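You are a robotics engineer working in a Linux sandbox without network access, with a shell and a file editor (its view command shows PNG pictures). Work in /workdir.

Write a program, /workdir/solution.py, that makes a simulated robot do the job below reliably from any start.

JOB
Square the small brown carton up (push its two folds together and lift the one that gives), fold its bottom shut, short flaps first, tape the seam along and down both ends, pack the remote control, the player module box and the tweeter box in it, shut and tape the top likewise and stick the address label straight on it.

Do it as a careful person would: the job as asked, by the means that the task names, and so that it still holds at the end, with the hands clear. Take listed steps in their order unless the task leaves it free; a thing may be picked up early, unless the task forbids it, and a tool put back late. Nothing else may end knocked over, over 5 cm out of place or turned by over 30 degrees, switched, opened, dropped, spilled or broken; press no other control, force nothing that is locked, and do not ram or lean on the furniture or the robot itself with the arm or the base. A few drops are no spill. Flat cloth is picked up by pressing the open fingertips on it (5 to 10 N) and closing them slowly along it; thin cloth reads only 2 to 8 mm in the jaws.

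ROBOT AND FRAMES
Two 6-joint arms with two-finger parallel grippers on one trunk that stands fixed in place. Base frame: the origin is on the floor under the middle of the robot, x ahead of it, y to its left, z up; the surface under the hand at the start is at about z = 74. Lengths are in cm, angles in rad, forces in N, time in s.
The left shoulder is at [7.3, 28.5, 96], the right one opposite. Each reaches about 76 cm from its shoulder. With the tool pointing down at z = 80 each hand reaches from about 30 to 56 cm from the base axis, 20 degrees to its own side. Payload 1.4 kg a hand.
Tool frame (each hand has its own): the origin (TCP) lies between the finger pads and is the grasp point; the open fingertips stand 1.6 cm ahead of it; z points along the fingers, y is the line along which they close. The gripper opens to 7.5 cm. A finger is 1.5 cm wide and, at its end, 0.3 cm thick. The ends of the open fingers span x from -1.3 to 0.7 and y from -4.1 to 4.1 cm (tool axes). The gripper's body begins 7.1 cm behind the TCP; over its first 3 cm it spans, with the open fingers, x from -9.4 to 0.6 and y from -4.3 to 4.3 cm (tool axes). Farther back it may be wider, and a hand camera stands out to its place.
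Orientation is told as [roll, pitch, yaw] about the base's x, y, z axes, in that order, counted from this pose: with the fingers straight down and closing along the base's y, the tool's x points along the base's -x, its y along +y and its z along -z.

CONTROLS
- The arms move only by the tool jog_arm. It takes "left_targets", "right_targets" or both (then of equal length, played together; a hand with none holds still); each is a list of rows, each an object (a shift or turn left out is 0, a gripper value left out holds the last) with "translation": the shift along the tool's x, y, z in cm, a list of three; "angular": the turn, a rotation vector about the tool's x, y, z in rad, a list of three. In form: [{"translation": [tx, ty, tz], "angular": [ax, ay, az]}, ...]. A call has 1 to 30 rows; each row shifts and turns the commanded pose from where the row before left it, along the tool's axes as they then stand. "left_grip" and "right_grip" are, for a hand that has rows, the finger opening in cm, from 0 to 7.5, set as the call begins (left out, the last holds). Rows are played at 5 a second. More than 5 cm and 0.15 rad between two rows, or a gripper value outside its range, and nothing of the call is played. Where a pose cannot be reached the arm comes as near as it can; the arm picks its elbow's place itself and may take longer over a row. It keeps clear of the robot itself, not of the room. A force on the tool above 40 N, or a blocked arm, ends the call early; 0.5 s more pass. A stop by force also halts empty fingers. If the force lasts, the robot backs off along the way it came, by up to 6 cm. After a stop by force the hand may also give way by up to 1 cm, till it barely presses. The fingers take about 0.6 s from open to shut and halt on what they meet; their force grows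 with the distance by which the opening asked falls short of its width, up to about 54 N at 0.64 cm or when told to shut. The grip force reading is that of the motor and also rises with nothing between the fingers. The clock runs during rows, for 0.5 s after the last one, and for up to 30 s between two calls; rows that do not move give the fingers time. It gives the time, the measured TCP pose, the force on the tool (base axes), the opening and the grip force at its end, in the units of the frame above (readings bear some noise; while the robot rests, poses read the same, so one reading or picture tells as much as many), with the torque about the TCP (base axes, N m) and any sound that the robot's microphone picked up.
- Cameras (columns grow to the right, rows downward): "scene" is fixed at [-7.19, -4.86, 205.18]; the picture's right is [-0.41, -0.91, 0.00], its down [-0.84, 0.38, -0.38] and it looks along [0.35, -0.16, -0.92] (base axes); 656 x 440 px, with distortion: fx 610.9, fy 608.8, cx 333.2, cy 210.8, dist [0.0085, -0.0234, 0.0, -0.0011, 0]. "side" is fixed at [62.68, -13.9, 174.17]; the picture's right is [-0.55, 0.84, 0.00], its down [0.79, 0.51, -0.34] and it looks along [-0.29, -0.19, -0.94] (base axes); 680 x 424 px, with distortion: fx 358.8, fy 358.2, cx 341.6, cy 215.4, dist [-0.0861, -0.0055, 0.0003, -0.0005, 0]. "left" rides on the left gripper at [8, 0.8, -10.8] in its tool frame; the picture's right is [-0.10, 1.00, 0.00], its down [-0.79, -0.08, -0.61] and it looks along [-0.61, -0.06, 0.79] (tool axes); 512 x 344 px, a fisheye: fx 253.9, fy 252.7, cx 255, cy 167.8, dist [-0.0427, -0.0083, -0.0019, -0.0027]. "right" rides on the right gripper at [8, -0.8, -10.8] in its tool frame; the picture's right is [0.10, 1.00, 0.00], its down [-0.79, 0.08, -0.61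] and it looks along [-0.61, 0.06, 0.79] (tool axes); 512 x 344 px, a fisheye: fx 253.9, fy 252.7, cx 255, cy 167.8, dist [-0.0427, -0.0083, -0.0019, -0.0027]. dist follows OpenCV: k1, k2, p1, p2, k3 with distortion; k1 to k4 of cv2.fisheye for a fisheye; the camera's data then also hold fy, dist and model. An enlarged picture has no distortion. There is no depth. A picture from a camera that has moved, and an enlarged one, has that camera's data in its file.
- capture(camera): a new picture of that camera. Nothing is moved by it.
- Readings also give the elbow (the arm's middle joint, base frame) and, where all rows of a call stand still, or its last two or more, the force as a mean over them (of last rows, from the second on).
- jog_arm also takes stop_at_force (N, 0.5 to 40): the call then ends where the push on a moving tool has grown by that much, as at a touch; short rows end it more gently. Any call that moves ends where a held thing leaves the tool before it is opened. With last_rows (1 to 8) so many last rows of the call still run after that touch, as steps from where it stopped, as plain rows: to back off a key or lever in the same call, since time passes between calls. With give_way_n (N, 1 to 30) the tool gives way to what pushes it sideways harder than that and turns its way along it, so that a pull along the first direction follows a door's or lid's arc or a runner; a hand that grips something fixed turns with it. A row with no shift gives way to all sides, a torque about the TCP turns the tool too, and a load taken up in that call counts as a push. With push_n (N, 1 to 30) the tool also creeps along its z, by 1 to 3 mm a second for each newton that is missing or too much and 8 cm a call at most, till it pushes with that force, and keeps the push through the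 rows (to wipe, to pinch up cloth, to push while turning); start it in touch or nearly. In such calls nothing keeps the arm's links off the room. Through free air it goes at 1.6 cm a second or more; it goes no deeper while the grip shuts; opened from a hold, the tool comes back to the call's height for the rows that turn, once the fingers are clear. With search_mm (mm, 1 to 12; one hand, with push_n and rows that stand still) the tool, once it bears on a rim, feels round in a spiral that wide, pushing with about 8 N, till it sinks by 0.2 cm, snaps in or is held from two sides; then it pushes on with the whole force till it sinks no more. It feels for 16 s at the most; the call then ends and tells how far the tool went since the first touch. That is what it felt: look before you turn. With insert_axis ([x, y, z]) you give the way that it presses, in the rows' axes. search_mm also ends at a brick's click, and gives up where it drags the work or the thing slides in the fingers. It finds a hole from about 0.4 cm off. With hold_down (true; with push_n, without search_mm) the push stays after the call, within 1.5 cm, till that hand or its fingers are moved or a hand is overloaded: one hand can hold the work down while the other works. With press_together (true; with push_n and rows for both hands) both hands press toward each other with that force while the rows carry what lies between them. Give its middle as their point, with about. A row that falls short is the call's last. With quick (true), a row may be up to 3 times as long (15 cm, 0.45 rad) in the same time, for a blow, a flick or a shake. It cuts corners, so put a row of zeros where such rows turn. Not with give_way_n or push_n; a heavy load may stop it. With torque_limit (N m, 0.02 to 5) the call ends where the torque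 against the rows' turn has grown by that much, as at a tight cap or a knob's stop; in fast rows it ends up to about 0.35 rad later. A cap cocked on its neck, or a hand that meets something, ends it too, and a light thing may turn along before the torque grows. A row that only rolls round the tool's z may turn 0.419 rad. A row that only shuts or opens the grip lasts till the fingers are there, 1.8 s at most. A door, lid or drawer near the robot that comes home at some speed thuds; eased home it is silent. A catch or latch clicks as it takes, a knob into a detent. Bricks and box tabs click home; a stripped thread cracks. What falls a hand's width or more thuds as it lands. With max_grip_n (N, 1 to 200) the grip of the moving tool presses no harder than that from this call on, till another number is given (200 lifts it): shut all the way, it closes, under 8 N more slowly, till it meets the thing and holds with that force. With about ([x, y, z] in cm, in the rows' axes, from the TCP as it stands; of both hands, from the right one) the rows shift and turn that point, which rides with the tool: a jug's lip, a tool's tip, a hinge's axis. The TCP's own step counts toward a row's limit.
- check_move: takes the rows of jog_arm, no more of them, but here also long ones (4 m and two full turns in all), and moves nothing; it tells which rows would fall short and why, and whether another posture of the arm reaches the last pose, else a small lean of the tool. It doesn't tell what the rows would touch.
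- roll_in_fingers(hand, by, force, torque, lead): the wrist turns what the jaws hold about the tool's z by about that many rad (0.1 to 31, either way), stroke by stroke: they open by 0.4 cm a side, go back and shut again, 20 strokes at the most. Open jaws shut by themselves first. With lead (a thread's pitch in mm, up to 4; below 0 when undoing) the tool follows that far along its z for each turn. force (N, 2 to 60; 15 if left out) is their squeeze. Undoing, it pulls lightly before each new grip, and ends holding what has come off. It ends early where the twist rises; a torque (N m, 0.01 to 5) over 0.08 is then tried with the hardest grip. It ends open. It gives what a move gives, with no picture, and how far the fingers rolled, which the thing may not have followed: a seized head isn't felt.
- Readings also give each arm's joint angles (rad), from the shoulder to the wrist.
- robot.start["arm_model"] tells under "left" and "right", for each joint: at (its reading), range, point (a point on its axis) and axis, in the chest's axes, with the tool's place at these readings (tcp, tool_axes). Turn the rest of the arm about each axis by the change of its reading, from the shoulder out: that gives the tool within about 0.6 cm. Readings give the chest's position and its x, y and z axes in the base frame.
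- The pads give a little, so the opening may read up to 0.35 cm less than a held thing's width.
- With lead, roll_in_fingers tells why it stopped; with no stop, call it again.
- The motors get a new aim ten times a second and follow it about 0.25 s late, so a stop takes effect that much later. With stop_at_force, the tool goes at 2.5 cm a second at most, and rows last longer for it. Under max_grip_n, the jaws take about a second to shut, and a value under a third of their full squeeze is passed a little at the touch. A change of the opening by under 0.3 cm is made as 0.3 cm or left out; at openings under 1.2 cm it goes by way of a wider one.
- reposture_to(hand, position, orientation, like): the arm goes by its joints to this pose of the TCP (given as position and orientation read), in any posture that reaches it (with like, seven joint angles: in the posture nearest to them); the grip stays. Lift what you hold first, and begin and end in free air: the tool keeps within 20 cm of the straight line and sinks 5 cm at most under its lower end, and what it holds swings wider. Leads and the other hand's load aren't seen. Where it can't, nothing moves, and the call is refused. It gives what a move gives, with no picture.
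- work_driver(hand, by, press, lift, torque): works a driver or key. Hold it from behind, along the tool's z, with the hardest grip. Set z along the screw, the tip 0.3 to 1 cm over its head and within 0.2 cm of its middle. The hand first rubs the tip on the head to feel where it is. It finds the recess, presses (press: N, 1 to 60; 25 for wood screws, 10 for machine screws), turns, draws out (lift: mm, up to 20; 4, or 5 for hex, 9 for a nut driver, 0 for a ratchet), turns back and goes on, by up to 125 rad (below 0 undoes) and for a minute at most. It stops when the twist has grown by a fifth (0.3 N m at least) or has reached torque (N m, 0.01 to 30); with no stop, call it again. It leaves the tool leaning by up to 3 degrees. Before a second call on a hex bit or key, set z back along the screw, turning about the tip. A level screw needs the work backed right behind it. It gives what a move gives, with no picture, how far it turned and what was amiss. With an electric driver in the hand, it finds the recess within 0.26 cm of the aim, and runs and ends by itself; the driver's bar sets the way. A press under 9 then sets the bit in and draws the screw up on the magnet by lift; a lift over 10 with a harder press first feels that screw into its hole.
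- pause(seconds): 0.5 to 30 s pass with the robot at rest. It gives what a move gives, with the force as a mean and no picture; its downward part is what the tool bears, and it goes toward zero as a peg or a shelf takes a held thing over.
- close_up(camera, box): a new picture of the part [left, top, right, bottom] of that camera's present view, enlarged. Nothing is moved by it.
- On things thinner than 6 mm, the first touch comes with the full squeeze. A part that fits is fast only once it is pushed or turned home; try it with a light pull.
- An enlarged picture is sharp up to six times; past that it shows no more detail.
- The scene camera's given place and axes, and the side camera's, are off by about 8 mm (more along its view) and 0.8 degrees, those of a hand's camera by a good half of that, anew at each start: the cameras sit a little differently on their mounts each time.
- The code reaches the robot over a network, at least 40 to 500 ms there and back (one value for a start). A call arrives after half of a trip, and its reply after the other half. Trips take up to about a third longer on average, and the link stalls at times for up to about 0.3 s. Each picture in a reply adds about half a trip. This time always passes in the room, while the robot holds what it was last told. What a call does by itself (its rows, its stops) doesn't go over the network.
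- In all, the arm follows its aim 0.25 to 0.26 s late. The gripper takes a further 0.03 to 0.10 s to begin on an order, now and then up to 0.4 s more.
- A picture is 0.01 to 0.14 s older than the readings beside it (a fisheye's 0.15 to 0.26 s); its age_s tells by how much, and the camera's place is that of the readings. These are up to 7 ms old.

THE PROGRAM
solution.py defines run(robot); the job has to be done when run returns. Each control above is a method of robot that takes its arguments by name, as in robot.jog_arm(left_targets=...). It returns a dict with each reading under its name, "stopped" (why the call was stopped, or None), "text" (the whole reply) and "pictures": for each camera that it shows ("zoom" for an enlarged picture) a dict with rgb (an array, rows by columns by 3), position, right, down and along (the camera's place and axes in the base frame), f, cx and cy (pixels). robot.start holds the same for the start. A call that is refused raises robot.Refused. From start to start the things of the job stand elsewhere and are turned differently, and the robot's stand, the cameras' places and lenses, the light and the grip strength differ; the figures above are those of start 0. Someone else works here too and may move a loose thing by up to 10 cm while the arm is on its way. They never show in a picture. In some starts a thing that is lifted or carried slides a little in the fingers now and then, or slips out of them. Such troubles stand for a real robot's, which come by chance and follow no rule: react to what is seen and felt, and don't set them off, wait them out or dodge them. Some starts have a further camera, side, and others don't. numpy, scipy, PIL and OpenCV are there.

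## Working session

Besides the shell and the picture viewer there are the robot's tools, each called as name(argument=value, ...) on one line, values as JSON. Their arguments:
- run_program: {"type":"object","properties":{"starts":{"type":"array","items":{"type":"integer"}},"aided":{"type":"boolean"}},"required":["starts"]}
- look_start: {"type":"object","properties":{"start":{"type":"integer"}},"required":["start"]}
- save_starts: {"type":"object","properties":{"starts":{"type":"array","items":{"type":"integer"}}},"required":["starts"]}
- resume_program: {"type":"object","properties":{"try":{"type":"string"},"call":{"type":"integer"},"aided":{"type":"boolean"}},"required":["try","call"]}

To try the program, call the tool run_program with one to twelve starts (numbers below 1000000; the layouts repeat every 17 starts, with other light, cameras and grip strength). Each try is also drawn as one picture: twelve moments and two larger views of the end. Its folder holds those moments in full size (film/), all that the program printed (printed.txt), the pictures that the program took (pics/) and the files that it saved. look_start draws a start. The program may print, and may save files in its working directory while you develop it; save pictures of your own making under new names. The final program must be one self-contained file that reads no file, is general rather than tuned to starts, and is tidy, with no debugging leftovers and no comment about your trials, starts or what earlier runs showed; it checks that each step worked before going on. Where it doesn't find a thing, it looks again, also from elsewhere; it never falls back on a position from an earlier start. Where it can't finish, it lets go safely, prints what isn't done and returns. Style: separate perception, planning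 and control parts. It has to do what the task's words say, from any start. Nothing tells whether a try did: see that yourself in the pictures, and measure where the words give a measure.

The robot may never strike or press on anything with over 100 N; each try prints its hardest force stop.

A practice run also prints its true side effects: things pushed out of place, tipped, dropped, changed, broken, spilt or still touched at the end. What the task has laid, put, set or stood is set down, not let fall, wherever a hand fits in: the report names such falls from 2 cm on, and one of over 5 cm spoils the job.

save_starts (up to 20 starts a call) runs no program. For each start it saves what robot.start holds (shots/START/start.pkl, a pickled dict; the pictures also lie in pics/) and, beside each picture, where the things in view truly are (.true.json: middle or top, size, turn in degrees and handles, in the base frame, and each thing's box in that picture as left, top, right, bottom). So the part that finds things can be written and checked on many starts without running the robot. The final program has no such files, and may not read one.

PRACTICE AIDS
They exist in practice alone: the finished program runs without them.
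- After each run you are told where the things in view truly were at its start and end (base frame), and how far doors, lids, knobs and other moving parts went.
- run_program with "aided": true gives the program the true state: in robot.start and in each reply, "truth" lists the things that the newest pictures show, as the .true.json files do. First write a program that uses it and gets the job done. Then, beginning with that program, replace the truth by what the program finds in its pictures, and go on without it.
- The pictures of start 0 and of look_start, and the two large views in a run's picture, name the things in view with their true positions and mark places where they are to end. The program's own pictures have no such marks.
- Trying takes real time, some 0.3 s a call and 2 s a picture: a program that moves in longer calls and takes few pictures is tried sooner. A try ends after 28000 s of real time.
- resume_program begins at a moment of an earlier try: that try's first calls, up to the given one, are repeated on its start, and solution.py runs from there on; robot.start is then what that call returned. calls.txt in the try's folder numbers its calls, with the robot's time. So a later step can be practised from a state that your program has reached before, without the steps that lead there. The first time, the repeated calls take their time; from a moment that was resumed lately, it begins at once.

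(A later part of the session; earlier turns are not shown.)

```bash
cd /workdir; ls; wc -l dev/*.py; cat solution.py
```

```text
dev
pics
runs
shots
solution.py
start0
tmp
  197 dev/arm.py
   27 dev/body.py
   41 dev/dcal.py
   29 dev/dry.py
  100 dev/geo.py
  394 total
import sys; sys.path.insert(0,'/workdir/dev'); sys.dont_write_bytecode=True
from arm import *
FROM=('039_start12',212)
def run(robot):
    b=begin(robot,FROM); F=top_frame(b); u,v=F[:3,0],F[:3,1]; Tg=gun_gripR(-3.6,0)
    W=lambda uu,z,g,fu=0,fz=0: gun_load(gun_pose(app(F,[uu,0,z]),-u,g),Tg,fu*u+fz*Z)
    L=lambda t:gunlog(b,t,Tg,F); rol=lambda:app(inv(F),app(b.true('right')@inv(Tg),ROLLER))
    b.move({'right':W(11.6,-1.8,-85,-6)},step=.5); L('up')
    b.move({'right':[W(11.2,-1,-85,-2),W(11.2,1,-85,-2,2),W(9.5,2.2,-85,-1,1),W(7.5,2.2,-85,-1,0)]},step=.5); L('over')
    if rol()[0]>9.3: return
    for f in(2,5,8,12): b.move({'right':W(7.5,1.3,-85,-1,-f)},step=.5); L(f)
    b.move({'right':W(4,1.3,-85,-1,-12)},step=.5); L('u4'); b.zoom('side',app(F,[6,0,0]),14); b.mark()
    T=b.aim['left']; b.move({'left':[(up(1)@T,O),up(4)@T]},step=1); b.move({'left':down([24,32,100],0,0)}); L('left away')
    for uu,g in((4,-70),(2,-70),(2,-55),(0,-55),(0,-40),(-2,-40)):
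        b.move({'right':W(uu,1.3,g,-1,-12)},step=.6); L((uu,g))
        if rol()[2]<0: return
    b.zoom('side',app(F,[0,0,0]),16); b.mark()
    for z in(2.5,4,6,9): b.move({'right':W(-2,z,-45)},step=.7); L(z); b.zoom('side',app(F,[2,0,0]),14)
```

```bash
cd /workdir; cat dev/geo.py; cat dev/arm.py
```

```text
import numpy as np, cv2
from scipy.spatial.transform import Rotation as Rot
X,Y,Z=np.eye(3)
R0=np.diag([-1.,1.,-1.])
def vec(*a): return np.array(a,float)
def unit(v):
    v=np.asarray(v,float); return v/np.linalg.norm(v)
def rot(v): return cv2.Rodrigues(np.asarray(v,float))[0]
def rotvec(R): return Rot.from_matrix(R).as_rotvec()
def pose(p,R=np.eye(3)):
    T=np.eye(4); T[:3,:3]=R; T[:3,3]=p; return T
def inv(T): return pose(-T[:3,:3].T@T[:3,3],T[:3,:3].T)
def app(T,P): return np.asarray(P,float)@T[:3,:3].T+T[:3,3]
def rpy2R(o): return Rot.from_euler('xyz',o).as_matrix()@R0
def R2rpy(R): return Rot.from_matrix(R@R0).as_euler('xyz')
def tool(z,x):
    z=unit(z); x=np.asarray(x,float); x=unit(x-z*(x@z)); return np.column_stack([x,np.cross(z,x),z])
def hdir(a): return vec(np.cos(a),np.sin(a),0)
def interp(A,B,s): return pose(A[:3,3]*(1-s)+B[:3,3]*s, A[:3,:3]@rot(s*rotvec(A[:3,:3].T@B[:3,:3])))
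BASE={'left':vec(6,30,96),'right':vec(6,-30,96)}
SIGN={'left':-1,'right':1}
LO=vec(-2.583,-1.536,0.035,-1.536,0.035,-2.059); HI=vec(3.019,2.059,3.054,1.536,3.107,2.059)
# canonical joints: yaw (ccw), shoulder, elbow, wrist pitch, wrist yaw (0 straight), roll
def chain(h,q):
    """frames of links"""
    F=[]
    T=pose(BASE[h],rot(Z*q[0])); F.append(T)
    T=T@pose([2,0,0],rot(Y*q[1])); F.append(T)
    T=T@pose([0,0,26.4],rot(Y*q[2])); F.append(T)
    T=T@pose([-6,0,24.5],rot(Y*q[3])); F.append(T)
    T=T@pose([0,0,7.4],rot(X*q[4])); F.append(T)
    T=T@pose([0,0,3.55],rot(Z*q[5])); F.append(T)
    F.append(T@pose([4.4,0,13.08]))
    return F
def fk(h,q): return chain(h,q)[-1]
def canon(h,j):
    s=SIGN[h]
    return vec(s*j[0],j[1],j[3],j[4],s*(j[5]-np.pi/2),s*j[6])
def uncanon(h,q):
    s=SIGN[h]
    return [s*q[0],q[1],0,q[2],q[3],s*q[4]+np.pi/2,s*q[5]]
class Cam:
    def __init__(s,p):
        s.rgb=p.get('rgb'); s.T=pose(np.array(p['position'],float),np.column_stack([p['right'],p['down'],p['along']]))
        u,_,vt=np.linalg.svd(s.T[:3,:3]); s.T[:3,:3]=u@vt
        s.fx=p['f']; s.fy=p.get('fy',p['f']); s.cx=p['cx']; s.cy=p['cy']
        s.fish=p.get('model')=='fisheye'; s.dist=np.array(p.get('dist',np.zeros(5)),float)
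    def project(s,P,T=None):
        T=s.T if T is None else T
        Q=(np.asarray(P,float)-T[:3,3])@T[:3,:3]; k=s.dist
        x,y,z=Q[...,0],Q[...,1],Q[...,2]
        if s.fish:
            r=np.hypot(x,y)+1e-12; t=np.arctan2(r,z); t2=t*t
            d=t*(1+t2*(k[0]+t2*(k[1]+t2*(k[2]+t2*k[3]))))/r
            a,b=x*d,y*d
        else:
            z=np.maximum(z,1e-3); x=x/z;y=y/z; r2=np.minimum(x*x+y*y,2.5); d=1+r2*(k[0]+r2*(k[1]+r2*k[4]))
            a=x*d+2*k[2]*x*y+k[3]*(r2+2*x*x); b=y*d+k[2]*(r2+2*y*y)+2*k[3]*x*y
        return np.stack([s.fx*a+s.cx,s.fy*b+s.cy],-1)
    def rays(s,uv,T=None):
        T=s.T if T is None else T
        uv=np.asarray(uv,float); a=(uv[...,0]-s.cx)/s.fx; b=(uv[...,1]-s.cy)/s.fy; k=s.dist
        if s.fish:
            d=np.hypot(a,b)+1e-12; t=d.copy()
            for _ in range(8):
                t2=t*t; t=d/(1+t2*(k[0]+t2*(k[1]+t2*(k[2]+t2*k[3]))))
            v=np.stack([a/d*np.sin(t),b/d*np.sin(t),np.cos(t)],-1)
        else:
            x,y=a,b
            for _ in range(8):
                r2=x*x+y*y; d=1+r2*(k[0]+r2*(k[1]+r2*k[4]))
                x,y=(a-2*k[2]*x*y-k[3]*(r2+2*x*x))/d,(b-k[2]*(r2+2*y*y)-2*k[3]*x*y)/d
            v=np.stack([x,y,np.ones_like(x)],-1); v/=np.linalg.norm(v,axis=-1,keepdims=True)
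        return v@T[:3,:3].T
    def on_plane(s,uv,z,T=None):
        T=s.T if T is None else T
        d=s.rays(uv,T); return T[:3,3]+d*((z-T[2,3])/d[...,2:3])
def wrap(a): return (a+np.pi)%(2*np.pi)-np.pi
FORE=np.hypot(6,24.5); FA=np.arctan2(6,24.5)
def ik(h,T):
    """joint angles (front, elbow up, wrist unflipped) and margin to limits (negative: unreachable)"""
    R=T[:3,:3]; W=T[:3,3]-R@vec(4.4,0,16.63)-BASE[h]
    q0=np.arctan2(W[1],W[0]); c,s=np.cos(q0),np.sin(q0)
    M=np.array([[c,s,0],[-s,c,0],[0,0,1]])@R
    z=M[:,2]; q4=-np.arcsin(np.clip(z[1],-1,1)); pitch=np.arctan2(z[0],z[2])%(2*np.pi)
    if pitch>1.75*np.pi: pitch-=2*np.pi
    q5=np.arctan2(M[1,0],M[1,1])
    r=np.hypot(W[0],W[1])-2-7.4*np.sin(pitch); d=W[2]-7.4*np.cos(pitch)
    D=np.hypot(r,d); ce=(D*D-26.4**2-FORE**2)/(2*26.4*FORE)
    e=np.arccos(np.clip(ce,-1,1))
    q1=np.arctan2(r,d)-np.arctan2(FORE*np.sin(e),26.4+FORE*np.cos(e)); q2=e+FA
    q=vec(q0,q1,q2,pitch-q1-q2,q4,q5)
    lim=np.array([[-2.583,-1.536,0.035,-1.536,-1.536,-2.059],[2.583,2.059,3.054,1.536,1.536,2.059]])
    m=min((q-lim[0]).min(),(lim[1]-q).min(),(26.4+FORE-D)/10)
    return q,m
def jac(h,q,p=None):
    """6x6 jacobian (m, rad) at point p (default TCP)"""
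    F=chain(h,q); p=F[6][:3,3] if p is None else p
    ax=[F[0][:3,2],F[1][:3,1],F[2][:3,1],F[3][:3,1],F[4][:3,0],F[5][:3,2]]
    return np.array([np.r_[np.cross(a,p-f[:3,3])/100,a] for a,f in zip(ax,F)]).T
import numpy as np, pickle, os
from geo import *
np.set_printoptions(precision=2,suppress=True,linewidth=200)
H=('left','right'); K=vec(80,80,80,10,10,10)
import builtins
def print(*a): builtins.print(*a,file=open('log.txt','a'))
class Bot:
    def __init__(s,robot,state=None):
        s.robot=robot; s.n=0; s.r=dict(robot.start); s.truth={}; s.log=[]
        s.cmd={}; s.off={h:np.zeros(6) for h in H}; s.bias={h:np.eye(4) for h in H}; s.aim={}; s.w={h:np.zeros(6) for h in H}
        if state: s.__dict__.update(state)
        else:
            for h in H: s.cmd[h]=s.read(h); s.aim[h]=s.read(h)
        s._take(robot.start)
    def state(s): return {k:v for k,v in s.__dict__.items() if k not in('robot','log')}
    def mark(s,name=''):
        pickle.dump(s.state(),open(f'state_{s.n}.pkl','wb')); print('MARK',name,'call',s.n,'t',s.r['clock'])
    def _take(s,r):
        if 'left_position' in r: s.r={k:v for k,v in r.items() if k!='pictures'}
        s.fresh={t['name'].replace('small brown carton','C').strip():t for t in r.get('truth',[])}; s.truth.update(s.fresh)
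    def call(s,name,**k):
        s.n+=1
        r=getattr(s.robot,name)(**k); s._take(r)
        extra=[l for l in r.get('text','').splitlines() if l.strip() and not l.startswith(('clock','left_','right_','chest','left joints','right joints','truth','truly'))]
        if extra and name not in('capture','close_up'): print(s.n,'TEXT',' / '.join(extra)[:400])
        return r
    def read(s,h): return pose(s.r[h+'_position'],rpy2R(s.r[h+'_orientation']))
    def true(s,h): return fk(h,ik(h,s.read(h))[0]+s.off[h])
    def tocmd(s,h,T,w=None):
        T0=T
        for k in range(60):
            q,m=ik(h,T); qc=q-s.off[h]+s.flex(h,q,w); ax=hdir(q[0]+np.pi/2)
            if qc[3]>1.52 or q[2]<.3: d=-ax
            elif qc[3]<-1.52: d=ax
            elif abs(qc[5])>2.04: d=-np.sign(qc[5])*T[:3,2]
            else: break
            p=app(T,TIP); R=rot(d*.015)@T[:3,:3]; T=pose(p-R@TIP,R)
        if k and getattr(s,'warned',-1)!=s.n: print(s.n,'UNREACHABLE, turned',round(k*.015,2),h,T0[:3,3],ik(h,T0)[0]); s.warned=s.n
        return inv(s.bias[h])@fk(h,qc)
    def flex(s,h,q,w):
        if w is None: return 0
        d=jac(h,q).T@w/K
        return d
    def learn(s,h,g=.5):
        D=inv(s.bias[h]@s.cmd[h])@s.read(h); s.bias[h]=s.bias[h]@s.cmd[h]@interp(np.eye(4),D,g)@inv(s.cmd[h])
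    def angles(s):
        nm=lambda k:''.join('K' if w=='back' else w[0].upper() if i==0 else w[0] for i,w in enumerate(k.split()[1:3]))
        return ' '.join(f"{nm(k)}={t['now']:.0f}" for k,t in sorted(s.truth.items()) if 'now' in t and k in s.fresh and abs(t['now'])>.6 and 'back wall' not in k)
    def q(s,h): return canon(h,s.r[h+'_joint angles'])
    def force(s,h): return np.array(s.r[h+'_ft_force'])
    def err(s,h):
        A=s.true(h); B=s.aim[h]; return A[:3,3]-B[:3,3], np.degrees(rotvec(A[:3,:3]@B[:3,:3].T))
    def show(s,tag,hs=H):
        print(s.n,tag,'|'.join(f" {h[0]} p{s.true(h)[:3,3].round(1)} e{s.err(h)[0].round(1)} a{np.linalg.norm(s.err(h)[1]):.1f} F{s.force(h).round()} g{s.r[h+'_grip_width']:.1f}" for h in hs), s.r.get('sound',''),s.angles())
    def play(s,paths,grip={},**k):
        """paths: hand -> list of poses, one a row"""
        n=max(len(p) for p in paths.values()); r=None
        for i in range(0,n,30):
            a=dict(k); way={}
            for h,p in paths.items():
                p=list(p)+[p[-1]]*(n-len(p)); rows=[]
                way[h]=[s.cmd[h]]
                for T in p[i:i+30]:
                    if isinstance(T,tuple): T,s.w[h]=T
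                    s.aim[h]=T; T=s.tocmd(h,T,s.w[h]); way[h].append(T)
                    D=inv(s.cmd[h])@T; s.cmd[h]=T
                    rows.append({'translation':D[:3,3].tolist(),'angular':rotvec(D[:3,:3]).tolist()})
                a[h+'_targets']=rows
                if h in grip: a[h+'_grip']=grip[h]
            r=s.call('jog_arm',**a)
            if not r['stopped']: pickle.dump({h:(s.bias[h]@s.cmd[h],s.read(h),r[h+'_ft_force'],r[h+'_torque']) for h in H},open('hist.pkl','ab'))
            if r['stopped']:
                for h in paths:
                    now=inv(s.bias[h])@s.read(h); C=[interp(A,B,x) for A,B in zip(way[h],way[h][1:]) for x in np.linspace(0,1,11)]
                    s.cmd[h]=min(C,key=lambda T:np.linalg.norm(T[:3,3]-now[:3,3])+10*np.linalg.norm(T[:3,:3]-now[:3,:3]))
                    q=ik(h,s.bias[h]@s.cmd[h])[0]+s.off[h]; s.aim[h]=fk(h,q-s.flex(h,ik(h,s.true(h))[0],s.w[h]))
                print('STOP',r['stopped'][:90])
                break
        return r
    def move(s,goals,step=4.,turn=.12,grip={},hold=0,**k):
        """goals: hand -> pose or list of waypoints (same count)"""
        goals={h:(g if isinstance(g,list) else [g]) for h,g in goals.items()}
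        cur={h:(s.aim[h],s.w[h]) for h in goals}; paths={h:[] for h in goals}
        for i in range(max(len(g) for g in goals.values())):
            nx={h:g[min(i,len(g)-1)] for h,g in goals.items()}
            nx={h:g if isinstance(g,tuple) else (g,cur[h][1]) for h,g in nx.items()}
            n=1
            for h in goals:
                A,B=s.tocmd(h,*cur[h]),s.tocmd(h,*nx[h])
                n=max(n,int(np.ceil(max(np.linalg.norm(A[:3,3]-B[:3,3])/step,np.linalg.norm(rotvec(A[:3,:3].T@B[:3,:3]))/turn)-1e-6)))
            for h in goals: paths[h]+=[(interp(cur[h][0],nx[h][0],x),cur[h][1]*(1-x)+nx[h][1]*x) for x in np.arange(1,n+1)/n]
            cur=nx
        for h in goals: paths[h]+=[cur[h]]*hold
        return s.play(paths,grip,**k)
    def grip(s,h,w,**k): return s.play({h:[s.aim[h]]*2},{h:w},**k)
    def repose(s,h,T):
        q,m=ik(h,T)
        r=s.call('reposture_to',hand=h,position=T[:3,3].tolist(),orientation=R2rpy(T[:3,:3]).tolist(),like=[float(x) for x in uncanon(h,q)]); s.cmd[h]=inv(s.bias[h])@T; s.aim[h]=s.true(h); return r
    def snap(s,c):
        r=s.call('capture',camera=c); return Cam(r['pictures'][c])
    def zoom(s,c,P,rad):
        cam=Cam(s.robot.start['pictures'][c]) if not hasattr(s,'cams') else s.cams[c]
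        uv=cam.project(P); w=rad*cam.fx/np.linalg.norm(P-cam.T[:3,3]); Hh,W=cam.rgb.shape[:2]
        b=[max(0,uv[0]-w*1.3),max(0,uv[1]-w),min(W,uv[0]+w*1.3),min(Hh,uv[1]+w)]
        r=s.call('close_up',camera=c,box=[int(x) for x in b]); return Cam(r['pictures']['zoom'])
def down(p,yaw=0,tilt=0,roll=0):
    """tool pointing down, body toward yaw; tilt>0 points the fingers outward along yaw"""
    return pose(p,rot(Z*yaw)@rot(-Y*tilt)@rot(X*roll)@R0)
def begin(robot,frm=None):
    if frm:
        b=Bot(robot,pickle.load(open(f'/workdir/runs/{frm[0]}/state_{frm[1]}.pkl','rb')))
    else:
        b=Bot(robot); b.cams={c:Cam(p) for c,p in robot.start['pictures'].items() if c in('scene','side')}
    return b
TIP=vec(-.3,0,1.6)
def push(T,F,at=TIP):
    """pose with the force F (base axes) exerted at the tool point at"""
    F=np.asarray(F,float); return (T,np.r_[F,np.cross(T[:3,:3]@at/100,F)])
ROLLER=vec(14.15,-5.05,0)
def gun_frame(t): return pose([*t['centre'][:2],76.9],rot(Z*np.radians(t['yaw'])))
def gun_grip(x,tau,dz=-.6): return down([x,-1.65,dz],0,tau)
def gun_pose(p,s,gam):
    """roller centre p, travel direction s, gun x at gam (deg) from -s toward up"""
    g=np.radians(gam); x=-np.cos(g)*s+np.sin(g)*Z; z=np.cross(-s,Z); R=np.column_stack([x,np.cross(z,x),z]); return pose(p-R@ROLLER,R)
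def look(h,c,p,up=Z):
    """tool pose that puts the hand camera at c looking at p"""
    s=1 if h=='left' else -1
    M=pose([8,.8*s,-10.8],np.column_stack([[-.1*s,1,0],[-.79,-.08*s,-.61],[-.61,-.06*s,.79]])); u,_,vt=np.linalg.svd(M[:3,:3]); M[:3,:3]=u@vt
    a=unit(np.asarray(p)-c); r=unit(np.cross(a,up)); return pose(c,np.column_stack([r,np.cross(a,r),a]))@inv(M)
def closeup(b,h,P,rad):
    """enlarged picture of hand camera h around P"""
    c=b.snap(h); uv=c.project(P); w=rad*c.fx/np.linalg.norm(P-c.T[:3,3])
    box=[max(0,uv[0]-w*1.3),max(0,uv[1]-w),min(512,uv[0]+w*1.3),min(344,uv[1]+w)]
    if box[2]-box[0]>20 and box[3]-box[1]>20: return Cam(b.call('close_up',camera=h,box=[int(x) for x in box])['pictures']['zoom'])
def gun_gripR(x,tau,dz=-.6): return down([x,-1.65,dz],np.pi,-tau)
def best_look(h,c,p):
    a=unit(np.asarray(p)-c); C=[look(h,c,p,rot(a*t)@Z) for t in np.linspace(-np.pi,np.pi,36)]
    return max(C,key=lambda T:ik(h,T)[1])
def up(z): return pose([0,0,z])
def joint_path(b,h,T,n=12):
    q0=ik(h,b.aim[h])[0]; q1=ik(h,T)[0]; return [fk(h,q0+(q1-q0)*x) for x in np.arange(1,n+1)/n]
COM=vec(1.5,-.3,0); GW=4.3
def gun_load(G,Tg,F=np.zeros(3)):
    """tool pose and wrench for gun pose G with force F exerted at the roller"""
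    T=G@Tg; w=GW*Z; p=T[:3,3]
    return (T,np.r_[w+F,np.cross(app(G,COM)-p,w)/100+np.cross(app(G,ROLLER)-p,F)/100])
def lying_frame(b):
    t=b.truth['C right wall']; ax=np.array(t['axis']); v=-unit([ax[0],ax[1],0]); u=np.cross(v,Z)
    return pose(vec(*t['pivot'][:2],74)-10*u,np.column_stack([u,v,Z]))
def place(F,p,R,at=TIP):
    """tool pose with tool point at on p, both p and R given in frame F"""
    return F@pose(np.asarray(p,float)-R@at,R)
def ori(yaw,tilt=0,lean=0): return down([0,0,0],np.radians(yaw),tilt,lean)[:3,:3]
def felt(b,h,at=TIP):
    """force exerted, from the joints' deflection"""
    R=b.read(h); qc,qr=ik(h,b.bias[h]@b.cmd[h])[0],ik(h,R)[0]; J=jac(h,qr,app(R,at))[:3]; W=np.diag([1,1,1,3,3,3.])
    return np.linalg.lstsq(W@J.T,W@((qc-qr)*K),rcond=None)[0]
def tube_frame(b):
    """centre of the tube; x to the right wall, y to the top flaps, z to the back wall"""
    T=b.truth; c=lambda k:np.array(T['C '+k]['centre']); pv=lambda k:np.array(T['C '+k]['pivot'])
    u=unit(c('right wall')-c('left wall')); w=-unit(T['C right wall']['axis']); n=unit(np.cross(u,w))
    return pose((c('right wall')+c('left wall'))/2,np.column_stack([np.cross(w,n),w,n]))
def tube_state(b):
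    C=tube_frame(b); y=C[:3,1]; yaw=np.arctan2(C[1,0],C[0,0]); v=hdir(yaw+np.pi/2)
    return C[:3,3],yaw,np.degrees(np.arctan2(-y[2],y@v))
def pinch(c,yaw,gap,f,fz=0,tilt=.3):
    F=pose(c,rot(Z*yaw)); u=F[:3,0]
    return {h:push(place(F,[s*(10.3+gap),0,0],ori(90,tilt,s*.6)),-s*f*u+fz*Z) for h,s in(('left',-1),('right',1))}
def seq(L): return {h:[g[h] for g in L] for h in L[0]}

def check(b,goals):
    a={}
    for h,T in goals.items():
        T=T[0] if isinstance(T,tuple) else T
        D=inv(b.cmd[h])@b.tocmd(h,T); a[h+'_targets']=[{'translation':D[:3,3].tolist(),'angular':rotvec(D[:3,:3]).tolist()}]
    return b.call('check_move',**a)
def top_frame(b,h=4.9):
    c,yaw,a=tube_state(b); return pose(c+h*Z,rot(Z*yaw))
def report(b,t):
    b.snap('side'); c,yw,a=tube_state(b); F=top_frame(b)
    print(b.n,t,c.round(1),round(np.degrees(yw)),'roll',round(a),b.angles(),*[app(inv(F),app(b.true(h),TIP)).round(1) for h in H],*[(felt(b,h)@rot(Z*yw)).round(1) for h in H])
def corner(F,lam,phi,s=-1,du=7.5,r=4.2,back=0):
    Hn=pose([0,-7.15,0],rot(-X*phi)); return F@Hn@pose([s*du,0,r],tool([-s*np.sin(lam),0,-np.cos(lam)],[s*np.cos(lam),0,-np.sin(lam)]))@up(-back)
FLIP=pose([0,0,0],rot(Z*np.pi)); O=np.zeros(6)
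_report=report
def brief(b,t):
    b.snap('side'); c,yw,a=tube_state(b); F=top_frame(b)
    A=' '.join(x for x in b.angles().split() if x[1]=='b' or x[1]=='t' and abs(int(x[3:]))>5 or x[:2]=='Lw' and abs(int(x[3:])-90)>3)
    print(b.n,t,c.round(1),round(np.degrees(yw)),round(a),A,*[app(inv(F),app(b.true(h),TIP)).round(1) for h in H],*[(felt(b,h)@rot(Z*yw)).round() for h in H])
HEEL=vec(.7,0,1.6)
def shut_long(F,th,f=0,out=0,dz=0,r=5.7,du=1.8,tilt=1.):
    t=np.radians(th); n=vec(0,-np.cos(t),np.sin(t)); p=vec(-du,-7.15+r*np.sin(t),r*np.cos(t)+dz)+n*(.25+.3*np.cos(t)+out)
    return {h:push(place(G,p,ori(0,tilt),HEEL),-f*G[:3,:3]@n,HEEL) for h,G in(('left',F),('right',F@FLIP))}
def gunlog(b,t,Tg,F):
    b.snap('side'); g=b.truth['red tape gun']; c,yw,a=tube_state(b); F=top_frame(b); G=b.true('right')@inv(Tg)
    A=' '.join(x for x in b.angles().split() if x[1]=='b' and x[3:]!='90' or x[1]=='t' and abs(int(x[3:]))>5)
    print(b.n,t,c.round(1),round(np.degrees(yw)),round(a),A,'rol',app(inv(F),app(G,ROLLER)).round(1),'dc',((g['centre']-G[:3,3])@F[:3,:3]).round(1),'tilt',g.get('tilt'),'F',(b.force('right')@F[:3,:3]).round(),[k for k in b.fresh if 'tape' in k and 'gun' not in k],b.r.get('sound',''))
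```

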